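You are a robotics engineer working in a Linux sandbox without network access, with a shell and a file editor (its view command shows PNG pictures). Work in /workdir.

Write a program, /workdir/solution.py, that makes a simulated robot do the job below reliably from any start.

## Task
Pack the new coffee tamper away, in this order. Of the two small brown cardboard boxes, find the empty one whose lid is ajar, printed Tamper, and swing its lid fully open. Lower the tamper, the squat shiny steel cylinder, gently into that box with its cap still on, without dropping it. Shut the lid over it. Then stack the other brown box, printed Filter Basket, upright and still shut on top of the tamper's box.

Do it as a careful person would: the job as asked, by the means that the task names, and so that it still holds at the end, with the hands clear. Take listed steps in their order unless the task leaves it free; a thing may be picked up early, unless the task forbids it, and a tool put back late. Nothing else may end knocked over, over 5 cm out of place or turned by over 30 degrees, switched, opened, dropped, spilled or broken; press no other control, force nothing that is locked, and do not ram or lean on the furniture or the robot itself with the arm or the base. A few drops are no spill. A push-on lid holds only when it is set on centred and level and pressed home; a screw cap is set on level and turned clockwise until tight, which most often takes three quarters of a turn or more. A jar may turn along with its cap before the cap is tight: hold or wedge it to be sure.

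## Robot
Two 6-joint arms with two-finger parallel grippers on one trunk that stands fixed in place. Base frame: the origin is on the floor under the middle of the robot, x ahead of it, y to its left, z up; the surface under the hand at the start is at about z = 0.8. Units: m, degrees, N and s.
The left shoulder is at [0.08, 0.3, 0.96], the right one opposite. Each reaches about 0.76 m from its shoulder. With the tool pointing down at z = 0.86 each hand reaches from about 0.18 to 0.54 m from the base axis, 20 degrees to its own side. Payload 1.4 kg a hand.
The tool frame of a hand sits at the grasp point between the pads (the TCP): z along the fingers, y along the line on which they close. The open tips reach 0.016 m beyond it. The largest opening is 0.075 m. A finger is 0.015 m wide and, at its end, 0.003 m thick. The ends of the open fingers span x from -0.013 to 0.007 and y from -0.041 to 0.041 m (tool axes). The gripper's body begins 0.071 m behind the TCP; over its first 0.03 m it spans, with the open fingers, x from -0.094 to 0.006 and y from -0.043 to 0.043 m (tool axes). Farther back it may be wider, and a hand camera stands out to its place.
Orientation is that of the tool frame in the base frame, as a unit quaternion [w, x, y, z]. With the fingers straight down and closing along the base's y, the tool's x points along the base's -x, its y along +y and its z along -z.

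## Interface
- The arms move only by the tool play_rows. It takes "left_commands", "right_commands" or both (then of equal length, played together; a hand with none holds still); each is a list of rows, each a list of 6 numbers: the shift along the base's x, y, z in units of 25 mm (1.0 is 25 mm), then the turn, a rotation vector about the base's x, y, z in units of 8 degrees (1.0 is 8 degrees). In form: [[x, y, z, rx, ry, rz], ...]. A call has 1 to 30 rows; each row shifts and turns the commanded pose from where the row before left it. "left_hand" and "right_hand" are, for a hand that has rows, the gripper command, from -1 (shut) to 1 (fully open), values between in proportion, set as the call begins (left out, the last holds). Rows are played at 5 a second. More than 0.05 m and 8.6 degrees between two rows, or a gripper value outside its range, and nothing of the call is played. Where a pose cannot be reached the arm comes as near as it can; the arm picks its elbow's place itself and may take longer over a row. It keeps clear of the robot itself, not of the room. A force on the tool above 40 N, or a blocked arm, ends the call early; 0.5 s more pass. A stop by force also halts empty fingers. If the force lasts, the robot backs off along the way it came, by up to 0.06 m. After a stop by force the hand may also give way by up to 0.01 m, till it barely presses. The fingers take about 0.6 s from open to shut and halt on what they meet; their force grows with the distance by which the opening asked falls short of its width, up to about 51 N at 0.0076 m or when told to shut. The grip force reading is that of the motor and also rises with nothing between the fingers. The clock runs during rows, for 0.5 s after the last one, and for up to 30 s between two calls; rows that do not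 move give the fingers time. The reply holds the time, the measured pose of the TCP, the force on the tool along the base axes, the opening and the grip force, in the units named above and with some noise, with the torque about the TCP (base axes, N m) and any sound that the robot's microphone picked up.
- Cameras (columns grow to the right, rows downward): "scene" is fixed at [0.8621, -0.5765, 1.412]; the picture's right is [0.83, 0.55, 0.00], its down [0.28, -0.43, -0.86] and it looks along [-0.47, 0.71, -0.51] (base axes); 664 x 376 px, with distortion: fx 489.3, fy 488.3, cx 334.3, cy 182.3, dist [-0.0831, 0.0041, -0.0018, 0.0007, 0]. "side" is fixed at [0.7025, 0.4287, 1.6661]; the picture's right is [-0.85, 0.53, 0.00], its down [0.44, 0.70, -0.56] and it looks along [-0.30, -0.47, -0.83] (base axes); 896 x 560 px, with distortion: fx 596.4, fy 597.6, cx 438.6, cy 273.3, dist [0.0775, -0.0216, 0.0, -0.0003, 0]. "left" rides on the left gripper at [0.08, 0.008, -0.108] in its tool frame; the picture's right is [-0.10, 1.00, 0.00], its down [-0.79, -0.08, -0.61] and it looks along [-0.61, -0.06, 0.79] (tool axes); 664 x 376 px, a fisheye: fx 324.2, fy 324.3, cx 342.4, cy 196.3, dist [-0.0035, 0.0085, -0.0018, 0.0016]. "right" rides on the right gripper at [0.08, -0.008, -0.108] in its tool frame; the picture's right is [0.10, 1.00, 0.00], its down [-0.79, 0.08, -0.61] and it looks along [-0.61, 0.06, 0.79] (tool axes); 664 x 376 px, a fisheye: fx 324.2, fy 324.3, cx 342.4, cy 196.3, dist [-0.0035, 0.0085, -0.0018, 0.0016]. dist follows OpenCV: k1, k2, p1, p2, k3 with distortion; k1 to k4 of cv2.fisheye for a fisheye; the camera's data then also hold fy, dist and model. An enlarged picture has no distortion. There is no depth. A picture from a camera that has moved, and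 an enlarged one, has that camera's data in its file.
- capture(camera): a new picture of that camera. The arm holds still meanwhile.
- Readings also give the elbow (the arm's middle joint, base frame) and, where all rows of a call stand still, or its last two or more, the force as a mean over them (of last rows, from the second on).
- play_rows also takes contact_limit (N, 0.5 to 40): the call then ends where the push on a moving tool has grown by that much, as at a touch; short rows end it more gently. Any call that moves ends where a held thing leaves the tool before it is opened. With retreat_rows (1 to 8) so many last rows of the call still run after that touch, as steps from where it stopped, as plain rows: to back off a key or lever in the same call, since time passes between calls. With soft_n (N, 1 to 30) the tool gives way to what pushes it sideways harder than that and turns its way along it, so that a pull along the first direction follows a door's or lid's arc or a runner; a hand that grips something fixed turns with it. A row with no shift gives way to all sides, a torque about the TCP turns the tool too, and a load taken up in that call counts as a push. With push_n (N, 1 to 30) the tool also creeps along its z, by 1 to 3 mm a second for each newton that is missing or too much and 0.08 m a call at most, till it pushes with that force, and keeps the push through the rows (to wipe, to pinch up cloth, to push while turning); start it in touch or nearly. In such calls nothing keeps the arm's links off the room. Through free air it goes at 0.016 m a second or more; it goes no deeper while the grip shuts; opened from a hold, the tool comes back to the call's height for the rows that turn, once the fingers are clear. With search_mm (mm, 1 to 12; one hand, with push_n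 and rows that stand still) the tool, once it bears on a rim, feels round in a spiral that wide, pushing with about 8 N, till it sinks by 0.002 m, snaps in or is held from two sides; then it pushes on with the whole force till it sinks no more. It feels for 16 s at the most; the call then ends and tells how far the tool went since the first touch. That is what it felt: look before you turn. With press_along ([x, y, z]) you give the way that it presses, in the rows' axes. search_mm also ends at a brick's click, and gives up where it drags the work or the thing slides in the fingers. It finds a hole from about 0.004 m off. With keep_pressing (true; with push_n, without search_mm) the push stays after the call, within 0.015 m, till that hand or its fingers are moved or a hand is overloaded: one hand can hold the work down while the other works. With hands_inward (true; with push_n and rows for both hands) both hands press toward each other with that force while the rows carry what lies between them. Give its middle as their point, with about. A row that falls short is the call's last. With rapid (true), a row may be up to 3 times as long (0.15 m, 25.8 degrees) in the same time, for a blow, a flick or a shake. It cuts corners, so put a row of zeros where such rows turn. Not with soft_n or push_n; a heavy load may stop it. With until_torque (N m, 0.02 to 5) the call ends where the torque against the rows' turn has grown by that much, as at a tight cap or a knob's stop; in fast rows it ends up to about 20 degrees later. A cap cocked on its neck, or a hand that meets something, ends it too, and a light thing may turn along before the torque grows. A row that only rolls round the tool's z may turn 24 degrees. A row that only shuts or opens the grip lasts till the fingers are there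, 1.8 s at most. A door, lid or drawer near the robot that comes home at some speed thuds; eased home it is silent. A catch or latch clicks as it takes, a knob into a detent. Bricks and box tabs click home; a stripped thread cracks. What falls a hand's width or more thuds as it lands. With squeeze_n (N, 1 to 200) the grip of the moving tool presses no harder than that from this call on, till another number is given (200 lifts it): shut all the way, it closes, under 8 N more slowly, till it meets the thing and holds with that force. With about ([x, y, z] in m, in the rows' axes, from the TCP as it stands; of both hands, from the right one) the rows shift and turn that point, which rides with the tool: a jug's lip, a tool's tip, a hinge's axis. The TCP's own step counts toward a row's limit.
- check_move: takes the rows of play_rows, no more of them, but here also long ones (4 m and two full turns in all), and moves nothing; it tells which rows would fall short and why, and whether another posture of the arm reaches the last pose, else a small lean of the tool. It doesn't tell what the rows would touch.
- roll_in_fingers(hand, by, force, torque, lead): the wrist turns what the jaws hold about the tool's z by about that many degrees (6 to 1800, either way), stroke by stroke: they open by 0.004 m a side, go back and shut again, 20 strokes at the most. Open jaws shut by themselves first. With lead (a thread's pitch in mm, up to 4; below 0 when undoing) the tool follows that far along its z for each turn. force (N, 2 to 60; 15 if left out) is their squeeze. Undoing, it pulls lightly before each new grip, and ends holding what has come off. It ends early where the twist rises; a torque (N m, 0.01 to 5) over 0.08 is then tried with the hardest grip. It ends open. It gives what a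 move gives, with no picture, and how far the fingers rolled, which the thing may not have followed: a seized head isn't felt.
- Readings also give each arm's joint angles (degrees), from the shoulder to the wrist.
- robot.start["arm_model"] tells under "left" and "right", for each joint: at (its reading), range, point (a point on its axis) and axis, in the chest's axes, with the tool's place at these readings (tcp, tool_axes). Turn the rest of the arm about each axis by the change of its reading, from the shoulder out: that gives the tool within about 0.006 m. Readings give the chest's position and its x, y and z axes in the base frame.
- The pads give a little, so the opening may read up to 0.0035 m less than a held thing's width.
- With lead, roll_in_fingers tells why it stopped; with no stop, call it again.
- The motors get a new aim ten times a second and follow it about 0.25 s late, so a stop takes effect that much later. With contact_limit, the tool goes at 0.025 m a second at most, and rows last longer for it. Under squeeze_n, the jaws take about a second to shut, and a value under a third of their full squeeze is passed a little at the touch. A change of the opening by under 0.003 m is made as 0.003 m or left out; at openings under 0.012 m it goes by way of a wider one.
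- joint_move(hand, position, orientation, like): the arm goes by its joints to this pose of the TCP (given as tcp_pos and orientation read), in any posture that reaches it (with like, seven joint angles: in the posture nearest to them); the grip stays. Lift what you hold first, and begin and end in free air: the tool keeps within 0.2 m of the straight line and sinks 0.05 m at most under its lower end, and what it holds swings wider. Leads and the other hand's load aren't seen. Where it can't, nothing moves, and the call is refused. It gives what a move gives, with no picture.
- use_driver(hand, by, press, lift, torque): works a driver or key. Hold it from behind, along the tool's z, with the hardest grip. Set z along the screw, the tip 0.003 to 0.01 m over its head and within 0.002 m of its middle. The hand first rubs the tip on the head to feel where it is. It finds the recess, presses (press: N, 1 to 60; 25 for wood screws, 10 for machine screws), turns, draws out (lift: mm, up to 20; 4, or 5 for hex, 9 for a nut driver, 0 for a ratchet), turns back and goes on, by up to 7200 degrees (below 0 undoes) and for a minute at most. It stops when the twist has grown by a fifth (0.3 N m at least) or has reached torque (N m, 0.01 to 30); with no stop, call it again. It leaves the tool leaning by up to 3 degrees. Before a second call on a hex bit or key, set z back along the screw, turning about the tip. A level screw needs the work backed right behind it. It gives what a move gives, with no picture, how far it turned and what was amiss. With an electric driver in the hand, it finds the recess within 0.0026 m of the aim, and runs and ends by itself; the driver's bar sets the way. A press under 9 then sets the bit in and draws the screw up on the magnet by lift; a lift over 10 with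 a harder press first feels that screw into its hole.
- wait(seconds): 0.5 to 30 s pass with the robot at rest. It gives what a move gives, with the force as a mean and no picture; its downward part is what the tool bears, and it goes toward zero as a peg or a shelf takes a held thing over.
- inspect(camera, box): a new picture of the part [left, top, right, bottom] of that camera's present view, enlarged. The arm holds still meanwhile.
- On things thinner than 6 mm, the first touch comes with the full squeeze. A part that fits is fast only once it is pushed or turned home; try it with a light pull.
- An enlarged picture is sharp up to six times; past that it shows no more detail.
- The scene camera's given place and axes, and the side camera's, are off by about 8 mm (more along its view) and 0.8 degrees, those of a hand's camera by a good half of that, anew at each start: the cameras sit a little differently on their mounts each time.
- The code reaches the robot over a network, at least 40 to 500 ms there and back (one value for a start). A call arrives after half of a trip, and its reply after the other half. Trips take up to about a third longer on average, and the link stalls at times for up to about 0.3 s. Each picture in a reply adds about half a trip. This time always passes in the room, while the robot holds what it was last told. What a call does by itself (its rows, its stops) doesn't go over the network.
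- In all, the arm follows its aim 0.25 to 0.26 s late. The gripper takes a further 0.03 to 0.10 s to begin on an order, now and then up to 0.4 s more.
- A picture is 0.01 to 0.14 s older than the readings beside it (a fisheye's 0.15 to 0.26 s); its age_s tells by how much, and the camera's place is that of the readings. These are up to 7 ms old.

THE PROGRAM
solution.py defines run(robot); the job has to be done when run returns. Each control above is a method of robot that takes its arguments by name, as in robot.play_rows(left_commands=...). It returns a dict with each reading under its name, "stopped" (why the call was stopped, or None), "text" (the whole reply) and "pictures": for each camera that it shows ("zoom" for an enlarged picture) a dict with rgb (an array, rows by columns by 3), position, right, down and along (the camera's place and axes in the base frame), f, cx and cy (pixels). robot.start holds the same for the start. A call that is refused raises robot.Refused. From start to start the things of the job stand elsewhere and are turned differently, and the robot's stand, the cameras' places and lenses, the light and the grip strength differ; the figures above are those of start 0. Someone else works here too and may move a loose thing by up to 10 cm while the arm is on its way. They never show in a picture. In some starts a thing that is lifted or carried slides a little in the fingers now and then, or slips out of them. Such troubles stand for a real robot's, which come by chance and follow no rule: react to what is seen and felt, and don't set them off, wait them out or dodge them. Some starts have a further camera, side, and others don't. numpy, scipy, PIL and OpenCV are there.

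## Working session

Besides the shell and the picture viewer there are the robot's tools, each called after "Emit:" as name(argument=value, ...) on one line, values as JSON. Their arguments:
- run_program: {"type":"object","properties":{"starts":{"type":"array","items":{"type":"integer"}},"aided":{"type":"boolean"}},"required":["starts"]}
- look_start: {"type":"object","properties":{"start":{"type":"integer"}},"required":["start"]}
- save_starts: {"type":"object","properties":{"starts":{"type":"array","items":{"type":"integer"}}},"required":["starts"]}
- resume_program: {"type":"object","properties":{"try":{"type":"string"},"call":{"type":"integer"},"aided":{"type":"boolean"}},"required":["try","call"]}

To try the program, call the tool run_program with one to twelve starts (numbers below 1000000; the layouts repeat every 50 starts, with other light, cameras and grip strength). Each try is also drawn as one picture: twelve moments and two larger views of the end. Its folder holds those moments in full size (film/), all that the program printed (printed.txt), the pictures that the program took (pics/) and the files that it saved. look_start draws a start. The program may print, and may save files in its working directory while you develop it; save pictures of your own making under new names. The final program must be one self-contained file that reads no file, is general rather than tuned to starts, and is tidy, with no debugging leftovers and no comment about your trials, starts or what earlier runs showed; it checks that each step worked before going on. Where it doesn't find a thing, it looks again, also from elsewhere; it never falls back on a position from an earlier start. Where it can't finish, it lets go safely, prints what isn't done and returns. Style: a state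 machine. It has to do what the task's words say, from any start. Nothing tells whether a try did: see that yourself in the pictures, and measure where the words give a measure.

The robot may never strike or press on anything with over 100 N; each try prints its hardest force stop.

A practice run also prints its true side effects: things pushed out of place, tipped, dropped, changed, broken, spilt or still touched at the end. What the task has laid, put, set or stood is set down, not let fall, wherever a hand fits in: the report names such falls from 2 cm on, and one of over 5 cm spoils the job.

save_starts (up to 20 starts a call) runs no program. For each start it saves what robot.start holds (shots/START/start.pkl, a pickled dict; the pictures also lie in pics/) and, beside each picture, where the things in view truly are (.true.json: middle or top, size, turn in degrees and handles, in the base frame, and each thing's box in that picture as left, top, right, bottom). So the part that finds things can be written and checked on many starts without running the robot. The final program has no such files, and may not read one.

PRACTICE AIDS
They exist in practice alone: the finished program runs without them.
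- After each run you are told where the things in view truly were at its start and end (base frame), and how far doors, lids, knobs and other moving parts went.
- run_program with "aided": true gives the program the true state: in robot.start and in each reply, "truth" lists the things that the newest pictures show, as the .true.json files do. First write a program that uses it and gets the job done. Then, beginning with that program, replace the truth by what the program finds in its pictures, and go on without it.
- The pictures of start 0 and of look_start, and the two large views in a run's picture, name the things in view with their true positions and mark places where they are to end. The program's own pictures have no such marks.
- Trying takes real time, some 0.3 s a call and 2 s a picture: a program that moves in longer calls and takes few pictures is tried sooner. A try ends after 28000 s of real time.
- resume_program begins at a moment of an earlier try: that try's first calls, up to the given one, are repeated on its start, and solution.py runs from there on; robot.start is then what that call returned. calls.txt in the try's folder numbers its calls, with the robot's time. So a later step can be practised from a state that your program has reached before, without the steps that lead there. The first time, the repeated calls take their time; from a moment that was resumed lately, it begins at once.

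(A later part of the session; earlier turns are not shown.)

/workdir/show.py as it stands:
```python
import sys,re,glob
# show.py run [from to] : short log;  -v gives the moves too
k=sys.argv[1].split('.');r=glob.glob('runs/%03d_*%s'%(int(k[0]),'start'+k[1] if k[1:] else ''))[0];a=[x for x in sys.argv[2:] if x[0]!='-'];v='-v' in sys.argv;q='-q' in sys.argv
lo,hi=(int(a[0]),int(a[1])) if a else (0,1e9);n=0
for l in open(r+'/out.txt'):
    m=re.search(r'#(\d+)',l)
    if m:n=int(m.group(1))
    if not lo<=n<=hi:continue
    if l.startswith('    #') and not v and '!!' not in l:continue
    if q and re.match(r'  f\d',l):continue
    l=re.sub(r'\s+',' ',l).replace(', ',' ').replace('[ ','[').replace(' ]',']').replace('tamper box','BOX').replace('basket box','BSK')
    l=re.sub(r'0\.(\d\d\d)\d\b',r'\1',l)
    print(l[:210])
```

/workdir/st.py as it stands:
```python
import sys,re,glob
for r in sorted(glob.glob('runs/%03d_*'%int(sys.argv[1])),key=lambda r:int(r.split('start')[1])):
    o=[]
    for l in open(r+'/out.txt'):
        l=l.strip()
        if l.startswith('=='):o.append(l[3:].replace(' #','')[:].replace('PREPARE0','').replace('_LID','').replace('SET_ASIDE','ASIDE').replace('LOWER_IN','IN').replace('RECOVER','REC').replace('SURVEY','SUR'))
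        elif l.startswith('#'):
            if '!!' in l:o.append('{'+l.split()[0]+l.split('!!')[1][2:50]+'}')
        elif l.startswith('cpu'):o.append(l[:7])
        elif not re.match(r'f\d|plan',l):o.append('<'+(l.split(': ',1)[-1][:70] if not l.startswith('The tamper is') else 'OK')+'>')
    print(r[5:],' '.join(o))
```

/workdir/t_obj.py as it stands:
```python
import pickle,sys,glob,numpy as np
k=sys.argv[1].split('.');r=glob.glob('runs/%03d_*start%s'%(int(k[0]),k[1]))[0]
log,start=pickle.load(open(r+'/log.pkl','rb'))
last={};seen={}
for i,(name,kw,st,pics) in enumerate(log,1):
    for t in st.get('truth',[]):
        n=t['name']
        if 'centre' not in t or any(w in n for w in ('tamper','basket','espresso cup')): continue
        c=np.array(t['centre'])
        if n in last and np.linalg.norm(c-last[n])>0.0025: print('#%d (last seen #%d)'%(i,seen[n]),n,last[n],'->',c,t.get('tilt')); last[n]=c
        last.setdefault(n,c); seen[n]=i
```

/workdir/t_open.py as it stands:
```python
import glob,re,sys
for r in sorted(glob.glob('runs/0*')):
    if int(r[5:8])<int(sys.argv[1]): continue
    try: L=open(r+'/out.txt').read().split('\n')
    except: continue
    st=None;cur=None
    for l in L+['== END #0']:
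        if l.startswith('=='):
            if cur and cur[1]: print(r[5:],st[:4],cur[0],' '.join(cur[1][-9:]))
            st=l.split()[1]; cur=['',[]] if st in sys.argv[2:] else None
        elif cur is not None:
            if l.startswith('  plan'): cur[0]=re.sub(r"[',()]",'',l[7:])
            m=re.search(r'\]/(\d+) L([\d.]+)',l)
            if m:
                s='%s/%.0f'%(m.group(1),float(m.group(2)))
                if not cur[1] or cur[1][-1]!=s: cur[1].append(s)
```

Emit:
run_program(starts=[3,5,6,11,13,45,8,9,10,12], aided=true)

```text
start 3: the program ran to its end; ended at 324 s after 185 calls; force stops 0; side effects: none; picture: runs/020_start3/film.png
truly, at the start (base frame, m): tamper box lid middle [0.419, -0.153, 0.894], turned to 44.3 degrees (shut 0.0, open 150.0); coffee tamper middle [0.701, -0.092, 0.845], turned -70.0 degrees; tamper box middle [0.424, -0.152, 0.834], turned -76.0 degrees; basket box middle [0.722, 0.17, 0.832], turned 170.0 degrees; espresso cup middle [0.575, 0.36, 0.828], turned 180.0 degrees; espresso cup middle [0.59, 0.45, 0.828], turned 110.0 degrees; tamping mat middle [0.61, -0.48, 0.803], turned -86.0 degrees; milk pitcher middle [0.701, 0.335, 0.847], turned 60.0 degrees; basket box lid middle [0.721, 0.166, 0.864], turned to -0.0 degrees (shut 0.0, open 150.0); tamper cap middle [0.701, -0.092, 0.818], turned -70.0 degrees; bubble wrap middle [0.694, -0.069, 0.803], its own corners [[0.645, 0.028, 0.809], [0.647, -0.167, 0.809], [0.753, -0.17, 0.803], [0.745, 0.029, 0.803]], 100% lying open; brew lever middle [0.647, 0.57, 1.048], turned to -0.0 degrees (shut 0.0, open 62.0)
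truly, at the end (base frame, m): tamper box lid middle [0.425, -0.152, 0.868], turned to -0.0 degrees (shut 0.0, open 150.0); tamper box middle [0.421, -0.153, 0.834], turned -75.0 degrees; basket box middle [0.421, -0.157, 0.901], turned 102.0 degrees; basket box lid middle [0.417, -0.158, 0.935], turned to 2.1 degrees (shut 0.0, open 150.0); filter basket middle [0.42, -0.158, 0.885], turned -120.0 degrees; espresso cup middle [0.575, 0.36, 0.828], turned 180.0 degrees; espresso cup middle [0.59, 0.45, 0.828], turned 110.0 degrees; tamping mat middle [0.61, -0.48, 0.803], turned -86.0 degrees
truly, parts that move: tamper box lid turns from 0 (shut) to 150 (open) degrees: 44.3 at the start, -0 to 150 on the way, -0 at the end; basket box lid turns from 0 (shut) to 150 (open) degrees: -0 at the start, -0 to 2.3 on the way, 2.1 at the end; brew lever turns from 0 (shut) to 62 (open) degrees: -0 at the start, -0 to -0 on the way, -0 at the end; kitchen scale tare button slides from 0 (shut) to 2 (open) mm: -0 at the start, -0 to -0 on the way, -0 at the end; steam wand turns from 0 (shut) to 55 (open) degrees: -0 at the start, -0 to -0 on the way, -0 at the end; steam knob turns from 0 (shut) to 120 (open) degrees: 0 at the start, 0 to 0 on the way, 0 at the end

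start 5: the program ran to its end; ended at 331 s after 168 calls; force stops 0; side effects: none; picture: runs/020_start5/film.png
truly, at the start (base frame, m): tamper box lid middle [0.399, -0.112, 0.894], turned to 44.3 degrees (shut 0.0, open 150.0); coffee tamper middle [0.701, 0.008, 0.845], turned -70.0 degrees; tamper box middle [0.404, -0.114, 0.834], turned -115.0 degrees; basket box middle [0.754, 0.239, 0.832], turned 81.0 degrees; tamping mat middle [0.61, -0.38, 0.803], turned -86.0 degrees; espresso cup middle [0.575, 0.46, 0.828], turned 180.0 degrees; espresso cup middle [0.59, 0.55, 0.828], turned 110.0 degrees; milk pitcher middle [0.701, 0.435, 0.847], turned 60.0 degrees; basket box lid middle [0.75, 0.24, 0.864], turned to -0.0 degrees (shut 0.0, open 150.0); kitchen scale middle [0.63, -0.61, 0.809], turned -90.0 degrees; kitchen scale tare button middle [0.544, -0.665, 0.819], slid to -0.0 (shut 0.0, open 0.002); bubble wrap middle [0.694, 0.031, 0.803], its own corners [[0.645, 0.128, 0.809], [0.647, -0.067, 0.809], [0.753, -0.07, 0.803], [0.745, 0.129, 0.803]], 100% lying open; teaspoon middle [0.765, -0.41, 0.807], turned -10.0 degrees; tamper cap middle [0.701, 0.008, 0.818], turned -70.0 degrees; sugar bowl middle [0.79, -0.495, 0.82], turned -90.0 degrees
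truly, at the end (base frame, m): tamper box lid middle [0.409, -0.115, 0.868], turned to -0.0 degrees (shut 0.0, open 150.0); tamper box middle [0.405, -0.113, 0.834], turned -114.0 degrees; basket box middle [0.408, -0.118, 0.901], turned 65.0 degrees; basket box lid middle [0.404, -0.116, 0.934], turned to -0.0 degrees (shut 0.0, open 150.0); espresso cup middle [0.575, 0.46, 0.828], turned 180.0 degrees; tamping mat middle [0.61, -0.38, 0.803], turned -86.0 degrees; espresso cup middle [0.59, 0.55, 0.828], turned 110.0 degrees
truly, parts that move: tamper box lid turns from 0 (shut) to 150 (open) degrees: 44.3 at the start, -0 to 150 on the way, -0 at the end; basket box lid turns from 0 (shut) to 150 (open) degrees: -0 at the start, -0 to -0 on the way, -0 at the end; kitchen scale tare button slides from 0 (shut) to 2 (open) mm: -0 at the start, -0 to -0 on the way, -0 at the end; steam wand turns from 0 (shut) to 55 (open) degrees: -0 at the start, -0 to -0 on the way, -0 at the end; steam knob turns from 0 (shut) to 120 (open) degrees: 0 at the start, 0 to 0 on the way, 0 at the end

start 6: the program ran to its end; ended at 303 s after 193 calls; force stops 0; side effects: none; picture: runs/020_start6/film.png
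truly, at the start (base frame, m): tamper box lid middle [0.317, -0.12, 0.894], turned to 44.3 degrees (shut 0.0, open 150.0); coffee tamper middle [0.651, 0.058, 0.845], turned -70.0 degrees; tamper box middle [0.317, -0.115, 0.834], turned 2.0 degrees; basket box middle [0.646, 0.243, 0.832], turned -81.0 degrees; tamping mat middle [0.56, -0.33, 0.803], turned -86.0 degrees; espresso cup middle [0.525, 0.51, 0.828], turned 180.0 degrees; basket box lid middle [0.65, 0.244, 0.864], turned to -0.0 degrees (shut 0.0, open 150.0); kitchen scale middle [0.58, -0.56, 0.809], turned -90.0 degrees; milk pitcher middle [0.651, 0.485, 0.847], turned 60.0 degrees; espresso cup middle [0.54, 0.6, 0.828], turned 110.0 degrees; kitchen scale tare button middle [0.494, -0.615, 0.819], slid to -0.0 (shut 0.0, open 0.002); bubble wrap middle [0.644, 0.081, 0.803], its own corners [[0.595, 0.178, 0.809], [0.597, -0.017, 0.809], [0.703, -0.02, 0.803], [0.695, 0.179, 0.803]], 100% lying open; teaspoon middle [0.715, -0.36, 0.807], turned -10.0 degrees; tamper cap middle [0.651, 0.058, 0.818], turned -70.0 degrees; sugar bowl middle [0.74, -0.445, 0.82], turned -90.0 degrees; latte cup middle [0.756, 0.071, 0.839], turned -90.0 degrees
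truly, at the end (base frame, m): tamper box lid middle [0.318, -0.113, 0.868], turned to -0.0 degrees (shut 0.0, open 150.0); tamper box middle [0.318, -0.118, 0.834], turned 1.0 degrees; basket box middle [0.316, -0.123, 0.901], turned -180.0 degrees; basket box lid middle [0.316, -0.127, 0.934], turned to -0.0 degrees (shut 0.0, open 150.0); tamping mat middle [0.56, -0.33, 0.803], turned -86.0 degrees; espresso cup middle [0.525, 0.51, 0.828], turned 180.0 degrees; kitchen scale tare button middle [0.494, -0.615, 0.819], slid to -0.0 (shut 0.0, open 0.002); espresso cup middle [0.54, 0.6, 0.828], turned 110.0 degrees; kitchen scale middle [0.58, -0.56, 0.809], turned -90.0 degrees
truly, parts that move: tamper box lid turns from 0 (shut) to 150 (open) degrees: 44.3 at the start, -0 to 150 on the way, -0 at the end; basket box lid turns from 0 (shut) to 150 (open) degrees: -0 at the start, -0 to -0 on the way, -0 at the end; kitchen scale tare button slides from 0 (shut) to 2 (open) mm: -0 at the start, -0 to -0 on the way, -0 at the end; steam wand turns from 0 (shut) to 55 (open) degrees: -0 at the start, -0 to -0 on the way, -0 at the end

start 11: the program ran to its end; ended at 518 s after 278 calls; force stops 0; side effects: none; picture: runs/020_start11/film.png
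truly, at the start (base frame, m): tamper box lid middle [0.55, -0.154, 0.894], turned to 44.3 degrees (shut 0.0, open 150.0); coffee tamper middle [0.701, -0.042, 0.845], turned -70.0 degrees; tamper box middle [0.555, -0.153, 0.834], turned -79.0 degrees; basket box middle [0.764, 0.246, 0.832], turned -47.0 degrees; espresso cup middle [0.575, 0.41, 0.828], turned 180.0 degrees; tamping mat middle [0.61, -0.43, 0.803], turned -86.0 degrees; espresso cup middle [0.59, 0.5, 0.828], turned 110.0 degrees; milk pitcher middle [0.701, 0.385, 0.847], turned 60.0 degrees; basket box lid middle [0.767, 0.249, 0.864], turned to -0.0 degrees (shut 0.0, open 150.0); tamper cap middle [0.701, -0.042, 0.818], turned -70.0 degrees; bubble wrap middle [0.694, -0.019, 0.803], its own corners [[0.645, 0.078, 0.809], [0.647, -0.117, 0.809], [0.753, -0.12, 0.803], [0.745, 0.079, 0.803]], 100% lying open; teaspoon middle [0.765, -0.46, 0.807], turned -10.0 degrees; kitchen scale middle [0.63, -0.66, 0.809], turned -90.0 degrees; brew lever middle [0.647, 0.62, 1.048], turned to -0.0 degrees (shut 0.0, open 62.0); kitchen scale tare button middle [0.544, -0.715, 0.819], slid to -0.0 (shut 0.0, open 0.002)
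truly, at the end (base frame, m): tamper box lid middle [0.558, -0.152, 0.868], turned to -0.0 degrees (shut 0.0, open 150.0); tamper box middle [0.554, -0.153, 0.834], turned -77.0 degrees; basket box middle [0.424, -0.042, 0.832], turned -62.0 degrees; basket box lid middle [0.428, -0.04, 0.864], turned to -0.0 degrees (shut 0.0, open 150.0); espresso cup middle [0.575, 0.41, 0.828], turned 180.0 degrees; espresso cup middle [0.59, 0.5, 0.828], turned 110.0 degrees; tamping mat middle [0.61, -0.43, 0.803], turned -86.0 degrees
truly, parts that move: tamper box lid turns from 0 (shut) to 150 (open) degrees: 44.3 at the start, -0 to 150 on the way, -0 at the end; basket box lid turns from 0 (shut) to 150 (open) degrees: -0 at the start, -0 to 0.6 on the way, -0 at the end; brew lever turns from 0 (shut) to 62 (open) degrees: -0 at the start, -0 to -0 on the way, -0 at the end; kitchen scale tare button slides from 0 (shut) to 2 (open) mm: -0 at the start, -0 to -0 on the way, -0 at the end; steam wand turns from 0 (shut) to 55 (open) degrees: -0 at the start, -0 to -0 on the way, -0 at the end; steam knob turns from 0 (shut) to 120 (open) degrees: 0 at the start, 0 to 0 on the way, 0 at the end

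start 13: the program ran to its end; ended at 427 s after 214 calls; force stops 0; side effects: tamper box tipped; tamper box was pushed out of place; picture: runs/020_start13/film.png
truly, at the start (base frame, m): tamper box lid middle [0.522, -0.189, 0.894], turned to 44.3 degrees (shut 0.0, open 150.0); coffee tamper middle [0.751, 0.058, 0.845], turned -70.0 degrees; tamper box middle [0.527, -0.188, 0.834], turned -83.0 degrees; basket box middle [0.79, 0.237, 0.832], turned 104.0 degrees; tamping mat middle [0.66, -0.33, 0.803], turned -86.0 degrees; espresso cup middle [0.625, 0.51, 0.828], turned 180.0 degrees; kitchen scale tare button middle [0.594, -0.615, 0.819], slid to -0.0 (shut 0.0, open 0.002); espresso cup middle [0.64, 0.6, 0.828], turned 110.0 degrees; kitchen scale middle [0.68, -0.56, 0.809], turned -90.0 degrees; basket box lid middle [0.786, 0.236, 0.864], turned to -0.0 degrees (shut 0.0, open 150.0); milk pitcher middle [0.751, 0.485, 0.847], turned 60.0 degrees; bubble wrap middle [0.744, 0.081, 0.803], its own corners [[0.695, 0.178, 0.809], [0.697, -0.017, 0.809], [0.803, -0.02, 0.803], [0.795, 0.179, 0.803]], 100% lying open; tamper cap middle [0.751, 0.058, 0.818], turned -70.0 degrees; teaspoon middle [0.815, -0.36, 0.807], turned -10.0 degrees
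truly, at the end (base frame, m): 
truly, parts that move: tamper box lid turns from 0 (shut) to 150 (open) degrees: 44.3 at the start, 44.3 to 90 on the way, 90 at the end; kitchen scale tare button slides from 0 (shut) to 2 (open) mm: -0 at the start, -0 to -0 on the way, -0 at the end; basket box lid turns from 0 (shut) to 150 (open) degrees: -0 at the start, -0 to -0 on the way, -0 at the end

start 45: the program ran to its end; ended at 356 s after 204 calls; force stops 0; side effects: latte cup tipped; spilled 292 ml or g; latte cup was pushed out of place; something was spilt; picture: runs/020_start45/film.png
truly, at the start (base frame, m): tamper box lid middle [0.387, -0.157, 0.894], turned to 44.3 degrees (shut 0.0, open 150.0); coffee tamper middle [0.701, 0.008, 0.845], turned -70.0 degrees; tamper box middle [0.39, -0.162, 0.834], turned -148.0 degrees; basket box middle [0.792, 0.213, 0.832], turned -129.0 degrees; tamping mat middle [0.61, -0.38, 0.803], turned -86.0 degrees; espresso cup middle [0.575, 0.46, 0.828], turned 180.0 degrees; espresso cup middle [0.59, 0.55, 0.828], turned 110.0 degrees; milk pitcher middle [0.701, 0.435, 0.847], turned 60.0 degrees; kitchen scale middle [0.63, -0.61, 0.809], turned -90.0 degrees; kitchen scale tare button middle [0.544, -0.665, 0.819], slid to -0.0 (shut 0.0, open 0.002); bubble wrap middle [0.694, 0.031, 0.803], its own corners [[0.645, 0.128, 0.809], [0.647, -0.067, 0.809], [0.753, -0.07, 0.803], [0.745, 0.129, 0.803]], 100% lying open; basket box lid middle [0.795, 0.21, 0.864], turned to -0.0 degrees (shut 0.0, open 150.0); teaspoon middle [0.765, -0.41, 0.807], turned -10.0 degrees; tamper cap middle [0.701, 0.008, 0.818], turned -70.0 degrees; sugar bowl middle [0.79, -0.495, 0.82], turned -90.0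 degrees
truly, at the end (base frame, m): tamper box lid middle [0.321, -0.195, 0.868], turned to -0.0 degrees (shut 0.0, open 150.0); tamper box middle [0.318, -0.191, 0.834], turned -148.0 degrees; basket box middle [0.319, -0.197, 0.901], turned -150.0 degrees; basket box lid middle [0.321, -0.2, 0.934], turned to 0.1 degrees (shut 0.0, open 150.0); espresso cup middle [0.575, 0.46, 0.828], turned 180.0 degrees; tamping mat middle [0.61, -0.38, 0.803], turned -86.0 degrees; espresso cup middle [0.59, 0.55, 0.828], turned 110.0 degrees
truly, parts that move: tamper box lid turns from 0 (shut) to 150 (open) degrees: 44.3 at the start, -0 to 150 on the way, -0 at the end; kitchen scale tare button slides from 0 (shut) to 2 (open) mm: -0 at the start, -0 to -0 on the way, -0 at the end; basket box lid turns from 0 (shut) to 150 (open) degrees: -0 at the start, -0 to 0.5 on the way, 0.1 at the end; steam wand turns from 0 (shut) to 55 (open) degrees: -0 at the start, -0 to -0 on the way, -0 at the end; brew lever turns from 0 (shut) to 62 (open) degrees: -0 at the start, -0 to -0 on the way, -0 at the end; steam knob turns from 0 (shut) to 120 (open) degrees: 0 at the start, 0 to 0 on the way, 0 at the end

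start 8: the program ran to its end; ended at 443 s after 236 calls; force stops 0; side effects: none; picture: runs/020_start8/film.png
truly, at the start (base frame, m): tamper box lid middle [0.52, -0.158, 0.894], turned to 44.3 degrees (shut 0.0, open 150.0); coffee tamper middle [0.651, 0.058, 0.845], turned -70.0 degrees; tamper box middle [0.525, -0.157, 0.834], turned -82.0 degrees; basket box middle [0.519, 0.284, 0.832], turned 29.0 degrees; basket box lid middle [0.517, 0.288, 0.864], turned to -0.0 degrees (shut 0.0, open 150.0); tamping mat middle [0.56, -0.33, 0.803], turned -86.0 degrees; espresso cup middle [0.525, 0.51, 0.828], turned 180.0 degrees; kitchen scale middle [0.58, -0.56, 0.809], turned -90.0 degrees; kitchen scale tare button middle [0.494, -0.615, 0.819], slid to -0.0 (shut 0.0, open 0.002); milk pitcher middle [0.651, 0.485, 0.847], turned 60.0 degrees; espresso cup middle [0.54, 0.6, 0.828], turned 110.0 degrees; bubble wrap middle [0.644, 0.081, 0.803], its own corners [[0.595, 0.178, 0.809], [0.597, -0.017, 0.809], [0.703, -0.02, 0.803], [0.695, 0.179, 0.803]], 100% lying open; teaspoon middle [0.715, -0.36, 0.807], turned -10.0 degrees; tamper cap middle [0.651, 0.058, 0.818], turned -70.0 degrees; sugar bowl middle [0.74, -0.445, 0.82], turned -90.0 degrees; latte cup middle [0.756, 0.071, 0.839], turned -90.0 degrees
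truly, at the end (base frame, m): tamper box lid middle [0.529, -0.161, 0.868], turned to -0.0 degrees (shut 0.0, open 150.0); tamper box middle [0.524, -0.162, 0.834], turned -79.0 degrees; basket box middle [0.388, -0.048, 0.832], turned -51.0 degrees; basket box lid middle [0.391, -0.045, 0.865], turned to 1.1 degrees (shut 0.0, open 150.0); tamping mat middle [0.56, -0.33, 0.803], turned -86.0 degrees; espresso cup middle [0.525, 0.51, 0.828], turned 180.0 degrees; kitchen scale tare button middle [0.494, -0.615, 0.819], slid to -0.0 (shut 0.0, open 0.002); kitchen scale middle [0.58, -0.56, 0.809], turned -90.0 degrees
truly, parts that move: tamper box lid turns from 0 (shut) to 150 (open) degrees: 44.3 at the start, -0 to 150 on the way, -0 at the end; basket box lid turns from 0 (shut) to 150 (open) degrees: -0 at the start, -0 to 1.1 on the way, 1.1 at the end; kitchen scale tare button slides from 0 (shut) to 2 (open) mm: -0 at the start, -0 to -0 on the way, -0 at the end; brew lever turns from 0 (shut) to 62 (open) degrees: -0 at the start, -0 to -0 on the way, -0 at the end; steam wand turns from 0 (shut) to 55 (open) degrees: -0 at the start, -0 to -0 on the way, -0 at the end; piston rod slides from 0 (shut) to 36 (open) mm: -0 at the start, -0 to -0 on the way, -0 at the end; steam knob turns from 0 (shut) to 120 (open) degrees: 0 at the start, 0 to 0 on the way, 0 at the end

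start 9: the program ran to its end; ended at 332 s after 190 calls; force stops 0; side effects: none; picture: runs/020_start9/film.png
truly, at the start (base frame, m): tamper box lid middle [0.508, -0.208, 0.894], turned to 44.3 degrees (shut 0.0, open 150.0); coffee tamper middle [0.701, 0.008, 0.845], turned -70.0 degrees; tamper box middle [0.507, -0.203, 0.834], turned 7.0 degrees; basket box middle [0.705, 0.203, 0.832], turned 16.0 degrees; tamping mat middle [0.61, -0.38, 0.803], turned -86.0 degrees; espresso cup middle [0.575, 0.46, 0.828], turned 180.0 degrees; espresso cup middle [0.59, 0.55, 0.828], turned 110.0 degrees; basket box lid middle [0.704, 0.207, 0.864], turned to -0.0 degrees (shut 0.0, open 150.0); milk pitcher middle [0.701, 0.435, 0.847], turned 60.0 degrees; kitchen scale middle [0.63, -0.61, 0.809], turned -90.0 degrees; kitchen scale tare button middle [0.544, -0.665, 0.819], slid to -0.0 (shut 0.0, open 0.002); bubble wrap middle [0.694, 0.031, 0.803], its own corners [[0.645, 0.128, 0.809], [0.647, -0.067, 0.809], [0.753, -0.07, 0.803], [0.745, 0.129, 0.803]], 100% lying open; teaspoon middle [0.765, -0.41, 0.807], turned -10.0 degrees; tamper cap middle [0.701, 0.008, 0.818], turned -70.0 degrees; sugar bowl middle [0.79, -0.495, 0.82], turned -90.0 degrees
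truly, at the end (base frame, m): tamper box lid middle [0.508, -0.2, 0.868], turned to -0.0 degrees (shut 0.0, open 150.0); tamper box middle [0.509, -0.205, 0.834], turned 7.0 degrees; basket box middle [0.506, -0.205, 0.901], turned -83.0 degrees; basket box lid middle [0.51, -0.205, 0.934], turned to -0.0 degrees (shut 0.0, open 150.0); espresso cup middle [0.575, 0.46, 0.828], turned 180.0 degrees; tamping mat middle [0.61, -0.38, 0.803], turned -86.0 degrees; espresso cup middle [0.59, 0.55, 0.828], turned 110.0 degrees
truly, parts that move: tamper box lid turns from 0 (shut) to 150 (open) degrees: 44.3 at the start, -0 to 150 on the way, -0 at the end; basket box lid turns from 0 (shut) to 150 (open) degrees: -0 at the start, -0 to 0.1 on the way, -0 at the end; kitchen scale tare button slides from 0 (shut) to 2 (open) mm: -0 at the start, -0 to -0 on the way, -0 at the end; steam wand turns from 0 (shut) to 55 (open) degrees: -0 at the start, -0 to -0 on the way, -0 at the end; steam knob turns from 0 (shut) to 120 (open) degrees: 0 at the start, 0 to 0 on the way, 0 at the end

start 10: the program ran to its end; ended at 301 s after 183 calls; force stops 0; side effects: none; picture: runs/020_start10/film.png
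truly, at the start (base frame, m): tamper box lid middle [0.451, -0.152, 0.894], turned to 44.3 degrees (shut 0.0, open 150.0); coffee tamper middle [0.701, 0.008, 0.845], turned -70.0 degrees; tamper box middle [0.447, -0.148, 0.834], turned 45.0 degrees; basket box middle [0.561, 0.152, 0.832], turned 119.0 degrees; basket box lid middle [0.557, 0.15, 0.864], turned to -0.0 degrees (shut 0.0, open 150.0); tamping mat middle [0.61, -0.38, 0.803], turned -86.0 degrees; espresso cup middle [0.575, 0.46, 0.828], turned 180.0 degrees; espresso cup middle [0.59, 0.55, 0.828], turned 110.0 degrees; milk pitcher middle [0.701, 0.435, 0.847], turned 60.0 degrees; kitchen scale middle [0.63, -0.61, 0.809], turned -90.0 degrees; kitchen scale tare button middle [0.544, -0.665, 0.819], slid to -0.0 (shut 0.0, open 0.002); bubble wrap middle [0.694, 0.031, 0.803], its own corners [[0.645, 0.128, 0.809], [0.647, -0.067, 0.809], [0.753, -0.07, 0.803], [0.745, 0.129, 0.803]], 100% lying open; teaspoon middle [0.765, -0.41, 0.807], turned -10.0 degrees; tamper cap middle [0.701, 0.008, 0.818], turned -70.0 degrees; sugar bowl middle [0.79, -0.495, 0.82], turned -90.0 degrees
truly, at the end (base frame, m): tamper box lid middle [0.447, -0.147, 0.868], turned to -0.0 degrees (shut 0.0, open 150.0); tamper box middle [0.45, -0.15, 0.834], turned 43.0 degrees; basket box middle [0.456, -0.153, 0.901], turned 134.0 degrees; basket box lid middle [0.453, -0.156, 0.934], turned to 0.0 degrees (shut 0.0, open 150.0); espresso cup middle [0.575, 0.46, 0.828], turned 180.0 degrees; tamping mat middle [0.61, -0.38, 0.803], turned -86.0 degrees; espresso cup middle [0.59, 0.55, 0.828], turned 110.0 degrees
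truly, parts that move: tamper box lid turns from 0 (shut) to 150 (open) degrees: 44.3 at the start, -0 to 150 on the way, -0 at the end; basket box lid turns from 0 (shut) to 150 (open) degrees: -0 at the start, -0 to 0.2 on the way, 0 at the end; kitchen scale tare button slides from 0 (shut) to 2 (open) mm: -0 at the start, -0 to -0 on the way, -0 at the end

start 12: the program ran to its end; ended at 315 s after 174 calls; force stops 0; side effects: none; picture: runs/020_start12/film.png
truly, at the start (base frame, m): tamper box lid middle [0.419, -0.141, 0.894], turned to 44.3 degrees (shut 0.0, open 150.0); coffee tamper middle [0.651, 0.008, 0.845], turned -70.0 degrees; tamper box middle [0.416, -0.136, 0.834], turned 33.0 degrees; basket box middle [0.486, 0.181, 0.832], turned 49.0 degrees; basket box lid middle [0.483, 0.184, 0.864], turned to -0.0 degrees (shut 0.0, open 150.0); tamping mat middle [0.56, -0.38, 0.803], turned -86.0 degrees; espresso cup middle [0.525, 0.46, 0.828], turned 180.0 degrees; espresso cup middle [0.54, 0.55, 0.828], turned 110.0 degrees; milk pitcher middle [0.651, 0.435, 0.847], turned 60.0 degrees; kitchen scale middle [0.58, -0.61, 0.809], turned -90.0 degrees; teaspoon middle [0.715, -0.41, 0.807], turned -10.0 degrees; bubble wrap middle [0.644, 0.031, 0.803], its own corners [[0.595, 0.128, 0.809], [0.597, -0.067, 0.809], [0.703, -0.07, 0.803], [0.695, 0.129, 0.803]], 100% lying open; kitchen scale tare button middle [0.494, -0.665, 0.819], slid to -0.0 (shut 0.0, open 0.002); tamper cap middle [0.651, 0.008, 0.818], turned -70.0 degrees; sugar bowl middle [0.74, -0.495, 0.82], turned -90.0 degrees
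truly, at the end (base frame, m): tamper box lid middle [0.502, -0.172, 0.868], turned to -0.0 degrees (shut 0.0, open 150.0); coffee tamper middle [0.506, -0.177, 0.842], turned -112.0 degrees; tamper box middle [0.504, -0.175, 0.834], turned 32.0 degrees; basket box middle [0.507, -0.177, 0.901], turned 31.0 degrees; basket box lid middle [0.505, -0.174, 0.934], turned to 0.0 degrees (shut 0.0, open 150.0); tamper cap middle [0.506, -0.177, 0.815], turned -112.0 degrees; espresso cup middle [0.525, 0.46, 0.828], turned 180.0 degrees; tamping mat middle [0.56, -0.38, 0.803], turned -86.0 degrees; espresso cup middle [0.54, 0.55, 0.828], turned 110.0 degrees; milk pitcher middle [0.651, 0.435, 0.847], turned 60.0 degrees; kitchen scale tare button middle [0.494, -0.665, 0.819], slid to -0.0 (shut 0.0, open 0.002)
truly, parts that move: tamper box lid turns from 0 (shut) to 150 (open) degrees: 44.3 at the start, -0 to 150 on the way, -0 at the end; basket box lid turns from 0 (shut) to 150 (open) degrees: -0 at the start, -0 to 0.2 on the way, 0 at the end; kitchen scale tare button slides from 0 (shut) to 2 (open) mm: -0 at the start, -0 to -0 on the way, -0 at the end; brew lever turns from 0 (shut) to 62 (open) degrees: -0 at the start, -0 to -0 on the way, -0 at the end
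```

```bash
cd /workdir; python3 st.py 20 | cut -c1-520; python3 t_open.py 20 OPEN_LID | cut -c1-130; python3 t_obj.py 20.45
```

```text
020_start3  SUR6 OPEN12 PICK32 ASIDE51 PICK62 IN73 <the tamper has met the rim> REC91 SUR94 IN98 SHUT123 {#145'heard: thud']} PICK151 STACK164 CHECK182 <OK> cpu 22 
020_start5  SUR6 OPEN15 PICK31 ASIDE54 PICK69 IN83 SHUT112 PICK136 STACK148 CHECK165 <OK> cpu 24 
020_start6  SUR6 OPEN12 PICK37 ASIDE55 PICK73 IN84 SHUT129 {#151'heard: thud']} PICK157 STACK173 CHECK190 <OK> cpu 23 
020_start8  SUR6 OPEN15 PICK34 ASIDE51 PICK61 IN78 <the tamper has met the rim> REC95 SUR98 IN102 SHUT128 {#156'heard: thud']} PICK161 STACK174 <the tamper box isn't where it was last seen> REC177 SUR181 STACK184 <the tamper box isn't where it was last seen> REC187 SUR191 STACK194 <the box has moved> REC197 SUR201 STACK204 <something is in the way of the left hand> GIVE_UP211 <stack the basket box on it.> ASIDE211 REC232 cpu 31 
020_start9  SUR6 OPEN12 PICK30 ASIDE44 PICK60 IN73 SHUT101 {#122'heard: thud']} PICK129 ASIDE141 PICK157 STACK170 CHECK187 <OK> cpu 26 
020_start10  SUR6 OPEN12 PICK31 ASIDE46 PICK55 IN67 SHUT104 {#122'heard: thud']} PICK128 <something is in the way of the left hand> REC141 SUR145 PICK149 STACK165 CHECK180 <OK> cpu 24 
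020_start11  SUR6 OPEN12 PICK28 ASIDE46 PICK62 IN79 <the tamper has met the rim> REC98 SUR101 IN105 SHUT131 {#160'heard: thud']} PICK165 NUDGE168 PICK184 <something is in the way of the left hand> REC189 SUR193 PICK197 <something is in the way of the left hand> REC211 SUR215 PICK219 <the basket box isn't where it was last seen> REC228 SUR232 PICK236 STACK253 <the tamper box isn't where it was last seen> GIVE_UP256 <stack the basket box on it.> ASIDE256 REC274 cpu 29 
020_start12  SUR6 OPEN12 <the tamper box isn't where it was last seen> REC19 SUR23 OPEN30 PICK49 ASIDE61 PICK76 IN91 SHUT116 {#136'heard: thud']} PICK141 STACK154 CHECK171 <OK> cpu 23 
020_start13  SUR6 OPEN12 <the tamper box isn't where it was last seen> REC30 SUR34 PICK51 ASIDE65 PICK83 IN96 <the tamper box isn't where it was last seen> REC99 SUR102 IN111 <the tamper has met the rim> REC122 SUR125 ASIDE138 OPEN152 <the tamper box isn't where it was last seen> REC176 SUR180 OPEN190 <the tamper box isn't where it was last seen> GIVE_UP210 <lower the tamper into it; shut its lid; stack the basket box on it.> REC210 cpu 72 
020_start45  SUR6 OPEN12 <the tamper box isn't where it was last seen> REC23 SUR27 OPEN34 PICK52 ASIDE66 PICK77 IN91 SHUT120 {#137'heard: thud']} PICK143 NUDGE146 PICK167 STACK183 CHECK201 <OK> cpu 26 
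020_start10 OPEN right tilt 30 over -9 0.075 0/44 0/60 0/85 0/110 0/132 0/150
020_start11 OPEN left tilt 70 over -12 0.075 0/44 0/62 0/87 0/112 0/136 1/150 0/150
020_start12 OPEN right tilt 22 over -13 0.075 0/44 0/42
020_start12 OPEN right tilt 29 over -18 0.075 0/42 0/60 0/84 0/109 0/129 1/150 0/150
020_start13 OPEN right tilt 36 over -8 0.0 0/44 0/50 2/51 17/48 29/46 42/46 40/46 90/66
020_start3 OPEN left tilt 46 over -7 0.075 0/44 0/62 0/88 0/114 0/136 4/150 0/150
020_start45 OPEN right tilt 22 over -8 0.075 0/44 0/43
020_start45 OPEN right tilt 22 over -8 0.075 0/43 0/62 0/85 0/109 0/133 3/150 0/150
020_start5 OPEN right tilt 33 over -13 0.075 0/44 0/62 0/87 0/112 0/135 5/150 1/150 0/150
020_start6 OPEN left tilt 30 over -10 0.0 0/44 0/63 0/88 0/111 0/134 4/150 2/150 0/150
020_start8 OPEN left tilt 62 over -7 0.075 0/44 1/57 0/87 0/110 0/133 3/150 0/150
020_start9 OPEN right tilt 22 over -9 0.075 0/44 0/61 0/85 0/109 0/132 1/150 0/150
#184 (last seen #183) latte cup [0.806 0.021 0.839] -> [ 0.828 -0.015  0.838] 61
```

```bash
cd /workdir && python3 - <<'E'
import pickle,numpy as np
log,start=pickle.load(open('runs/020_start45/log.pkl','rb'))
p=np.array(log[182][2]['left_tcp_pos']); rows=np.array(log[183][1]['left_commands'])
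print(((p+np.cumsum(rows[:,:3],0)*0.025)*1000).round().astype(int)[4:20].tolist())
for n in (145,146):print(log[n][3].keys())
E
python3 show.py 20.45 143 186 | cut -c1-150; python3 show.py 20.13 12 30 -v | cut -c1-150
```

```text
[[782, 211, 883], [784, 211, 908], [783, 211, 918], [782, 205, 917], [777, 191, 920], [770, 170, 925], [762, 150, 923], [752, 130, 928], [741, 111, 940], [731, 93, 951], [720, 74, 958], [708, 57, 962], [695, 40, 966], [681, 24, 962], [667, 8, 963], [652, -7, 966]]
dict_keys(['left'])
dict_keys([])
 f48 #143 fit BOX [314.9 -189.5 799.8] yaw -54.1 tilt [1. -2.1] lid -0.4 m0.68 s0.68 l0.83 v1.00 ERR [-0.4 -4.2 -2.6] y3.9 l-0.4 
== PICK #143 
 plan None 
 f49 #146 fit BSK [800.3 202.1 818.5] yaw -39.1 tilt [-3.4 3.6] lid 0.0 m0.81 s0.81 l0.50 v1.00 ERR [-0.2 -1.7 6.] y-0.1 l0.0 
 plan None 
== NUDGE #146 
 plan nudge ('left' 'tilt 56' 'turn 18') 
 f50 #149 fit BSK [797.1 209.2 818.2] yaw -39.6 tilt [-3. 3.5] lid 0.0 m0.77 s0.77 l0.50 v0.87 ERR [0.7 1.4 9.5] y-0.6 l0.0 
 f51 #152 fit BSK [795.5 211.7 816.6] yaw -39.9 tilt [-1.8 3.7] lid 0.0 m0.77 s0.77 l0.50 v0.86 ERR [1.5 2.8 12.4] y-0.9 l0.0 
 f52 #155 fit BSK [796.1 212.5 817.] yaw -39.7 tilt [-2.3 3.8] lid 0.0 m0.75 s0.75 l0.50 v0.83 ERR [1.7 3.4 11.8] y-0.7 l0.0 
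 f53 #160 fit BSK [795.8 211.7 816.] yaw -39.3 tilt [-2.8 3.6] lid 0.0 m0.88 s0.88 l0.50 v0.67 ERR [2.3 0.6 11.7] y-0.3 l0.0 
 f54 #163 fit BSK [795.5 210.8 815.7] yaw -39.1 tilt [-2.9 3.7] lid -0.0 m0.87 s0.87 l0.50 v0.66 ERR [1.9 -0.2 11.5] y-0.1 l-0.0 
 f55 #167 fit BSK [814.2 195.8 817.3] yaw -22.7 tilt [3. 1.3] lid -0.0 m0.83 s0.83 l0.50 v0.96 ERR [8.5 -1.3 24.7] y-0.7 l-0.0 
== PICK #167 
 plan None 
 f56 #169 fit BSK [818.7 187.8 820.8] yaw -22.1 tilt [-3.5 3.4] lid -0.0 m0.80 s0.80 l0.50 v1.00 ERR [-0.3 -2.4 6.7] y-0.1 l-0.0 
 plan ('left' 71 (0.05 -0.021 4.0) 0 'cost 10.7' None 'turn' 0) 
 f57 #172 fit BSK [808.4 197.1 819.] yaw -23.6 tilt [-1.2 2.3] lid -0.0 m0.91 s0.91 l0.50 v0.79 ERR [-3.6 1.9 15.2] y-1.6 l-0.0 
 f58 #174 fit BSK [809.5 195.6 816.3] yaw -23.6 tilt [-1.9 2.6] lid 0.0 m0.96 s0.96 l0.50 v0.65 ERR [-3.1 0.3 14.9] y-1.6 l0.0 
 f59 #177 fit BSK [808.5 198.8 816.1] yaw -21.9 tilt [-2.8 3.] lid -0.0 m0.88 s0.88 l0.50 v0.83 ERR [-4.5 2.9 14.4] y0.1 l-0.0 
 f60 #179 fit BSK [808.6 197.8 818.9] yaw -23.0 tilt [-1.2 2.3] lid -0.0 m0.88 s0.88 l0.50 v0.82 ERR [-2.5 1. 17.7] y-1.0 l-0.0 
 f61 #181 fit BSK [808.3 198. 816.1] yaw -22.0 tilt [-2.2 2.8] lid -0.0 m0.84 s0.84 l0.50 v0.88 ERR [-4.2 2.2 14.5] y0.0 l-0.0 
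 f62 #183 fit BSK [809.2 198.4 816.3] yaw -20.7 tilt [-2.8 2.8] lid -0.0 m0.82 s0.82 l0.50 v0.85 ERR [-3.8 2.4 14.4] y1.3 l-0.0 
== STACK #183 
 f63 #186 fit BSK [383.5 -151.3 889.5] yaw -54.5 tilt [0.5 0.] lid 0.0 m0.86 s0.86 l0.50 v0.83 ERR [-8. -8.3 18.6] y0.5 l-0.4 
 f64 #186 fit BOX [306.1 -210.2 824.3] yaw -59.0 tilt [1.1 5.6] lid -0.6 m0.81 s0.81 l0.83 v0.69 ERR [-9.4 -6.3 15.9] y-1.0 l-0.6 
== OPEN_LID #12 
 plan ('right' 'tilt 36' 'over -8' 0.0) 
 #13 t25 r n20 [561 -242 964] lag [0.1 0.1 0.4] F [-4.9 2.2 -1.2] op 074 0.0 | B[527 -188 834]/0 L44.3 [751 58 845]/180 
 #14 t31 r n7 [561 -242 0.963] lag [0.1 0.1 1.6] F [-6.5 2.5 -0.9] op 000 0.1 | B[527 -188 834]/0 L44.3 [751 58 845]/180 
 f7 #15 fit BOX [528.3 -192.8 796.9] yaw 7.9 tilt [-0.2 1.1] lid 46.5 m0.81 s0.81 l0.81 v1.00 ERR [0.8 -1.5 -2.] y0.9 l2.2 
 #16 t34 r n9 [566 -210 926] lag [0.6 -0.2 2.3] F [-4.5 -0.4 -1.6] op 000 0.0 | B[527 -188 834]/0 L44.3 [751 58 845]/180 
 #17 t35 r n3 [0.567 -210 927] lag [-0.7 0.1 0.6] F [3.1 -1.2 0.0] op 000 0.1 | B[527 -188 834]/0 L44.3 [751 58 845]/180 
 f8 #18 fit BOX [524.9 -190.1 798.] yaw 8.1 tilt [1.1 0.9] lid 48.2 m0.87 s0.87 l0.82 v0.98 ERR [0.4 -0.1 -2.4] y1.1 l3.9 
 #19 t38 r n9 [573 -189 897] lag [-1.5 0. -6.2] F [-0.4 -1.5 2.6] op 000 0.1 | B[527 -188 834]/0 L44.3 [751 58 845]/180 
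 #20 t40 r n3 [571 -189 889] lag [0.8 -0.3 3.2] F [-2.3 -0.4 0.5] op 000 0.1 | B[527 -188 834]/0 L44.3 [751 58 845]/180 
 #21 t41 r n3 [571 -0.189 890] lag [0.4 -0.1 1.2] F [3.3 -1.0 0.1] op 000 0.1 | B[527 -188 834]/0 L44.3 [751 58 845]/180 
 f9 #22 fit BOX [522.6 -189.3 797.6] yaw 8.1 tilt [1.4 0.6] lid 48.6 m0.87 s0.87 l0.85 v0.84 ERR [-2.1 -0.3 -3.6] y1.1 l4.3 
 #23 t43 r n8 [549 -192 910] lag [-0.9 -0.5 1.3] F [5.8 -0.1 -0.2] op 000 0.0 | B[518 -190 834]/0 L50.2 [751 58 845]/180 
 #24 t46 r n8 [524 -195 928] lag [-0.1 -0.3 -0.4] F [6.6 0.0 0.1] op 000 0.1 | B[509 -193 835]/2 L51.2 [751 58 845]/180 
 #25 t48 r n7 [498 -0.2 929] lag [0.5 0.2 0.1] F [8.7 -1.7 0.4] op 000 0.0 | B[499 -191 842]/17 L47.6 [751 58 845]/180 
 #26 t50 r n6 [477 -203 918] lag [0.2 0.4 -0.7] F [5.3 -0.9 -0.9] op 000 0.1 | B[489 -190 846]/29 L45.6 [751 58 845]/180 
 #27 t51 r n6 [461 -204 901] lag [-0.6 -0.4 -1.4] F [4.4 -0.4 -0.9] op 000 0.1 | B[479 -188 847]/42 L45.8 [751 58 845]/180 
 #28 t53 r n3 [469 -203 0.905] lag [1.5 -0.2 0.1] F [-5.3 0.0 -0.7] op 000 0.0 | B[481 -188 847]/40 L46.0 [751 58 845]/180 
 #29 t55 r n7 [462 -231 953] lag [0.5 0.5 2.1] F [-0.3 0.5 -2.8] op 000 0.0 | B[444 -182 833]/90 L66.0 [751 58 845]/180 
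 f10 #30 fit BOX [521.3 -193.3 794.6] yaw -1.0 tilt [-0.6 2.3] lid 159.2 m0.33 s0.33 l0.43 v0.83 ERR [75.7 -4.8 -3.3] y8.0 l93.2 
OPEN_LID: the BOX isn't where it was last seen 
== RECOVER #30 
```

```bash
cd /workdir && python3 show.py 20.3 80 91 -v | cut -c1-150; python3 show.py 20.8 88 95 -v | cut -c1-150; python3 show.py 20.11 91 98 -v | cut -c1-150
```

```text
 #80 t140 r n3 [417 -151 948] lag [0.5 0.7 0.2] F [-1.5 -0.9 -3.3] op 048 55.1 | B[422 -153 834]/0 L150.0 [421 -152 917]/179 
 #81 t141 r n3 [0.418 -0.151 946] lag [0.5 -0.1 2.2] F [-0.9 -0.1 -4.0] op 048 55.3 | B[422 -153 834]/0 L150.0 [421 -152 915]/179 
 #82 t143 r n3 [418 -150 947] lag [-0.5 -0.6 0.6] F [3.6 1.3 -4.2] op 048 55.7 | B[422 -153 834]/0 L150.0 [421 -152 915]/179 
 f31 #83 fit tamper [420.8 -141. 879.8] yaw 40.9 tilt [-0.9 -4.] lid 0.0 m0.69 s0.69 l0.50 v0.83 ERR [-1.3 6.3 4.3] y0.0 l0.0 
 f32 #83 fit BOX [422.1 -136.2 805.8] yaw 15.3 tilt [-0.5 -4.1] lid 150.8 m0.74 s0.74 l0.71 v0.75 ERR [-1. 6.6 5.2] y0.3 l0.8 
 #84 t144 r n3 [418 -151 948] lag [0.2 -0. 0.4] F [3.5 2.7 -4.2] op 048 55.3 | B[422 -153 834]/0 L150.0 [421 -152 915]/179 
 #85 t146 r n3 [418 -151 948] lag [0.7 0.5 0.1] F [2.0 0.6 -5.0] op 048 54.7 | B[422 -153 834]/0 L150.0 [421 -152 915]/179 
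 #86 t147 r n3 [420 -150 948] lag [-0.6 -0.5 -0.5] F [2.7 2.1 -5.0] op 048 55.6 | B[422 -153 834]/0 L150.0 [423 -151 916]/179 
 f33 #87 fit tamper [423.5 -140.6 880.6] yaw 40.8 tilt [-1.3 -4.2] lid 0.0 m0.68 s0.68 l0.50 v0.82 ERR [-1.1 5.4 4.] y0.0 l0.0 
 f34 #87 fit BOX [422.3 -137.1 805.9] yaw 15.4 tilt [-0.1 -3.9] lid 151.1 m0.75 s0.75 l0.76 v0.72 ERR [0. 6.2 5.3] y0.4 l1.1 
 #88 t150 r n6 [419 -152 0.944] lag [0.7 0.2 -2.1] F [-4.4 -0.4 -7.2] op 048 54.9 | B[422 -153 834]/0 L150.0 [422 -152 912]/180 
 #89 t152 r n7 [424 -150 939] lag [-4.3 -1.2 -4.4] F [2.1 1.7 -0.6] op 048 55.2 | B[424 -152 835]/2 L150.0 [427 -151 907]/179 
 #90 t154 r n9 [437 -146 0.934] lag [-17.4 -5.8 -10.1] F [3.4 1.3 1.1] op 048 55.0 | B[435 -149 842]/19 L150.0 [443 -146 902]/175 
 #91 t156 r n7 [441 -145 0.936] lag [-3.3 -0.2 -2.] F [-4.8 -1.7 -4.8] op 048 54.7 | B[434 -150 842]/18 L150.0 [444 -146 904]/179 
LOWER_IN: the tamper has met the rim 
== RECOVER #91 
 #88 t144 r n3 [528 -0.159 949] lag [-0.7 -0.2 0.8] F [-6.1 -0.8 -6.8] op 048 50.9 | B[524 -162 834]/0 L150.0 [528 -161 911]/179 
 f33 #89 fit tamper [535. -154.6 879.6] yaw 26.7 tilt [-4. -0.2] lid 0.0 m0.65 s0.65 l0.50 v0.83 ERR [2.2 6.2 8.3] y0.0 l0.0 
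 f34 #89 fit BOX [540.2 -149.9 801.5] yaw 14.1 tilt [-3.8 -0.7] lid 151.1 m0.71 s0.71 l0.62 v0.53 ERR [6.4 10.2 1.] y3.1 l1.1 
 #90 t146 r n3 [528 -157 947] lag [-0.2 0.8 -0.6] F [-4.7 -1.7 -6.3] op 048 50.9 | B[524 -162 834]/0 L150.0 [528 -160 910]/179 
 #91 t147 r n3 [0.528 -156 947] lag [-0.2 -0.2 -1.6] F [-2.1 -1.8 -5.1] op 048 51.0 | B[524 -162 834]/0 L150.0 [528 -159 910]/179 
 #92 t148 r n3 [528 -0.156 945] lag [-0.2 -0.3 0.3] F [-3.1 -1.0 -5.3] op 048 51.0 | B[524 -162 834]/0 L150.0 [528 -159 908]/179 
 f35 #93 fit tamper [534.1 -151.9 876.5] yaw 26.9 tilt [-3.6 -0.2] lid 0.0 m0.64 s0.64 l0.50 v0.83 ERR [1.8 6.8 8.3] y0.0 l0.0 
 f36 #93 fit BOX [539.9 -149.2 801.7] yaw 14.2 tilt [-3.8 -0.8] lid 151.0 m0.71 s0.71 l0.61 v0.53 ERR [6.2 10.7 1.1] y3.2 l1.0 
 #94 t151 r n6 [534 -155 945] lag [-6. 0.4 -6.6] F [7.0 1.6 -1.1] op 048 51.3 | B[528 -161 837]/7 L150.0 [535 -158 907]/179 
 #95 t153 r n7 [0.535 -0.157 945] lag [-0.4 1.5 -0.2] F [-7.1 -0.4 -6.9] op 048 51.0 | B[527 -161 837]/6 L150.0 [534 -158 908]/180 
LOWER_IN: the tamper has met the rim 
== RECOVER #95 
 #91 t162 r n3 [550 -161 948] lag [-0.5 -0.1 0.2] F [-1.6 -0.7 -5.2] op 048 56.2 | B[553 -153 834]/0 L150.0 [555 -153 917]/178 
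 #92 t163 r n3 [550 -161 948] lag [-0.1 0.2 -0.] F [-1.4 0.6 -3.9] op 048 56.1 | B[553 -153 834]/0 L150.0 [555 -153 917]/178 
 #93 t164 r n3 [550 -161 948] lag [-0. 0.2 0.1] F [-1.7 0.1 -5.8] op 048 55.7 | B[553 -153 834]/0 L150.0 [555 -153 917]/178 
 #94 t166 r n3 [550 -161 948] lag [0.1 0.1 0.2] F [-5.1 -1.4 -5.7] op 048 56.0 | B[553 -153 834]/0 L150.0 [555 -153 917]/178 
 #95 t167 r n3 [549 -160 949] lag [1. -0.4 -0.6] F [-6.1 -1.4 -7.7] op 048 56.2 | B[553 -153 834]/0 L150.0 [554 -153 918]/178 
 f32 #96 fit tamper [553.5 -152. 879.6] yaw 59.1 tilt [-0. -3.5] lid 0.0 m0.77 s0.77 l0.50 v0.82 ERR [-0.5 -3.3 1.2] y-0.0 l0.0 
 f33 #96 fit BOX [551. -148.2 802.2] yaw 11.1 tilt [0.9 -3.4] lid 151.8 m0.77 s0.77 l0.70 v0.51 ERR [0.3 -3.9 1.7] y-0.9 l1.8 
 #97 t170 r n7 [549 -161 945] lag [-0.2 -0.2 -5.6] F [0.9 -0.2 -2.1] op 048 55.4 | B[553 -153 834]/0 L150.0 [553 -153 914]/178 
 #98 t172 r n7 [549 -161 948] lag [0.4 0.2 -3.1] F [-7.7 -0.4 -6.5] op 048 55.8 | B[553 -153 834]/0 L150.0 [553 -153 917]/178 
LOWER_IN: the tamper has met the rim 
== RECOVER #98 
```

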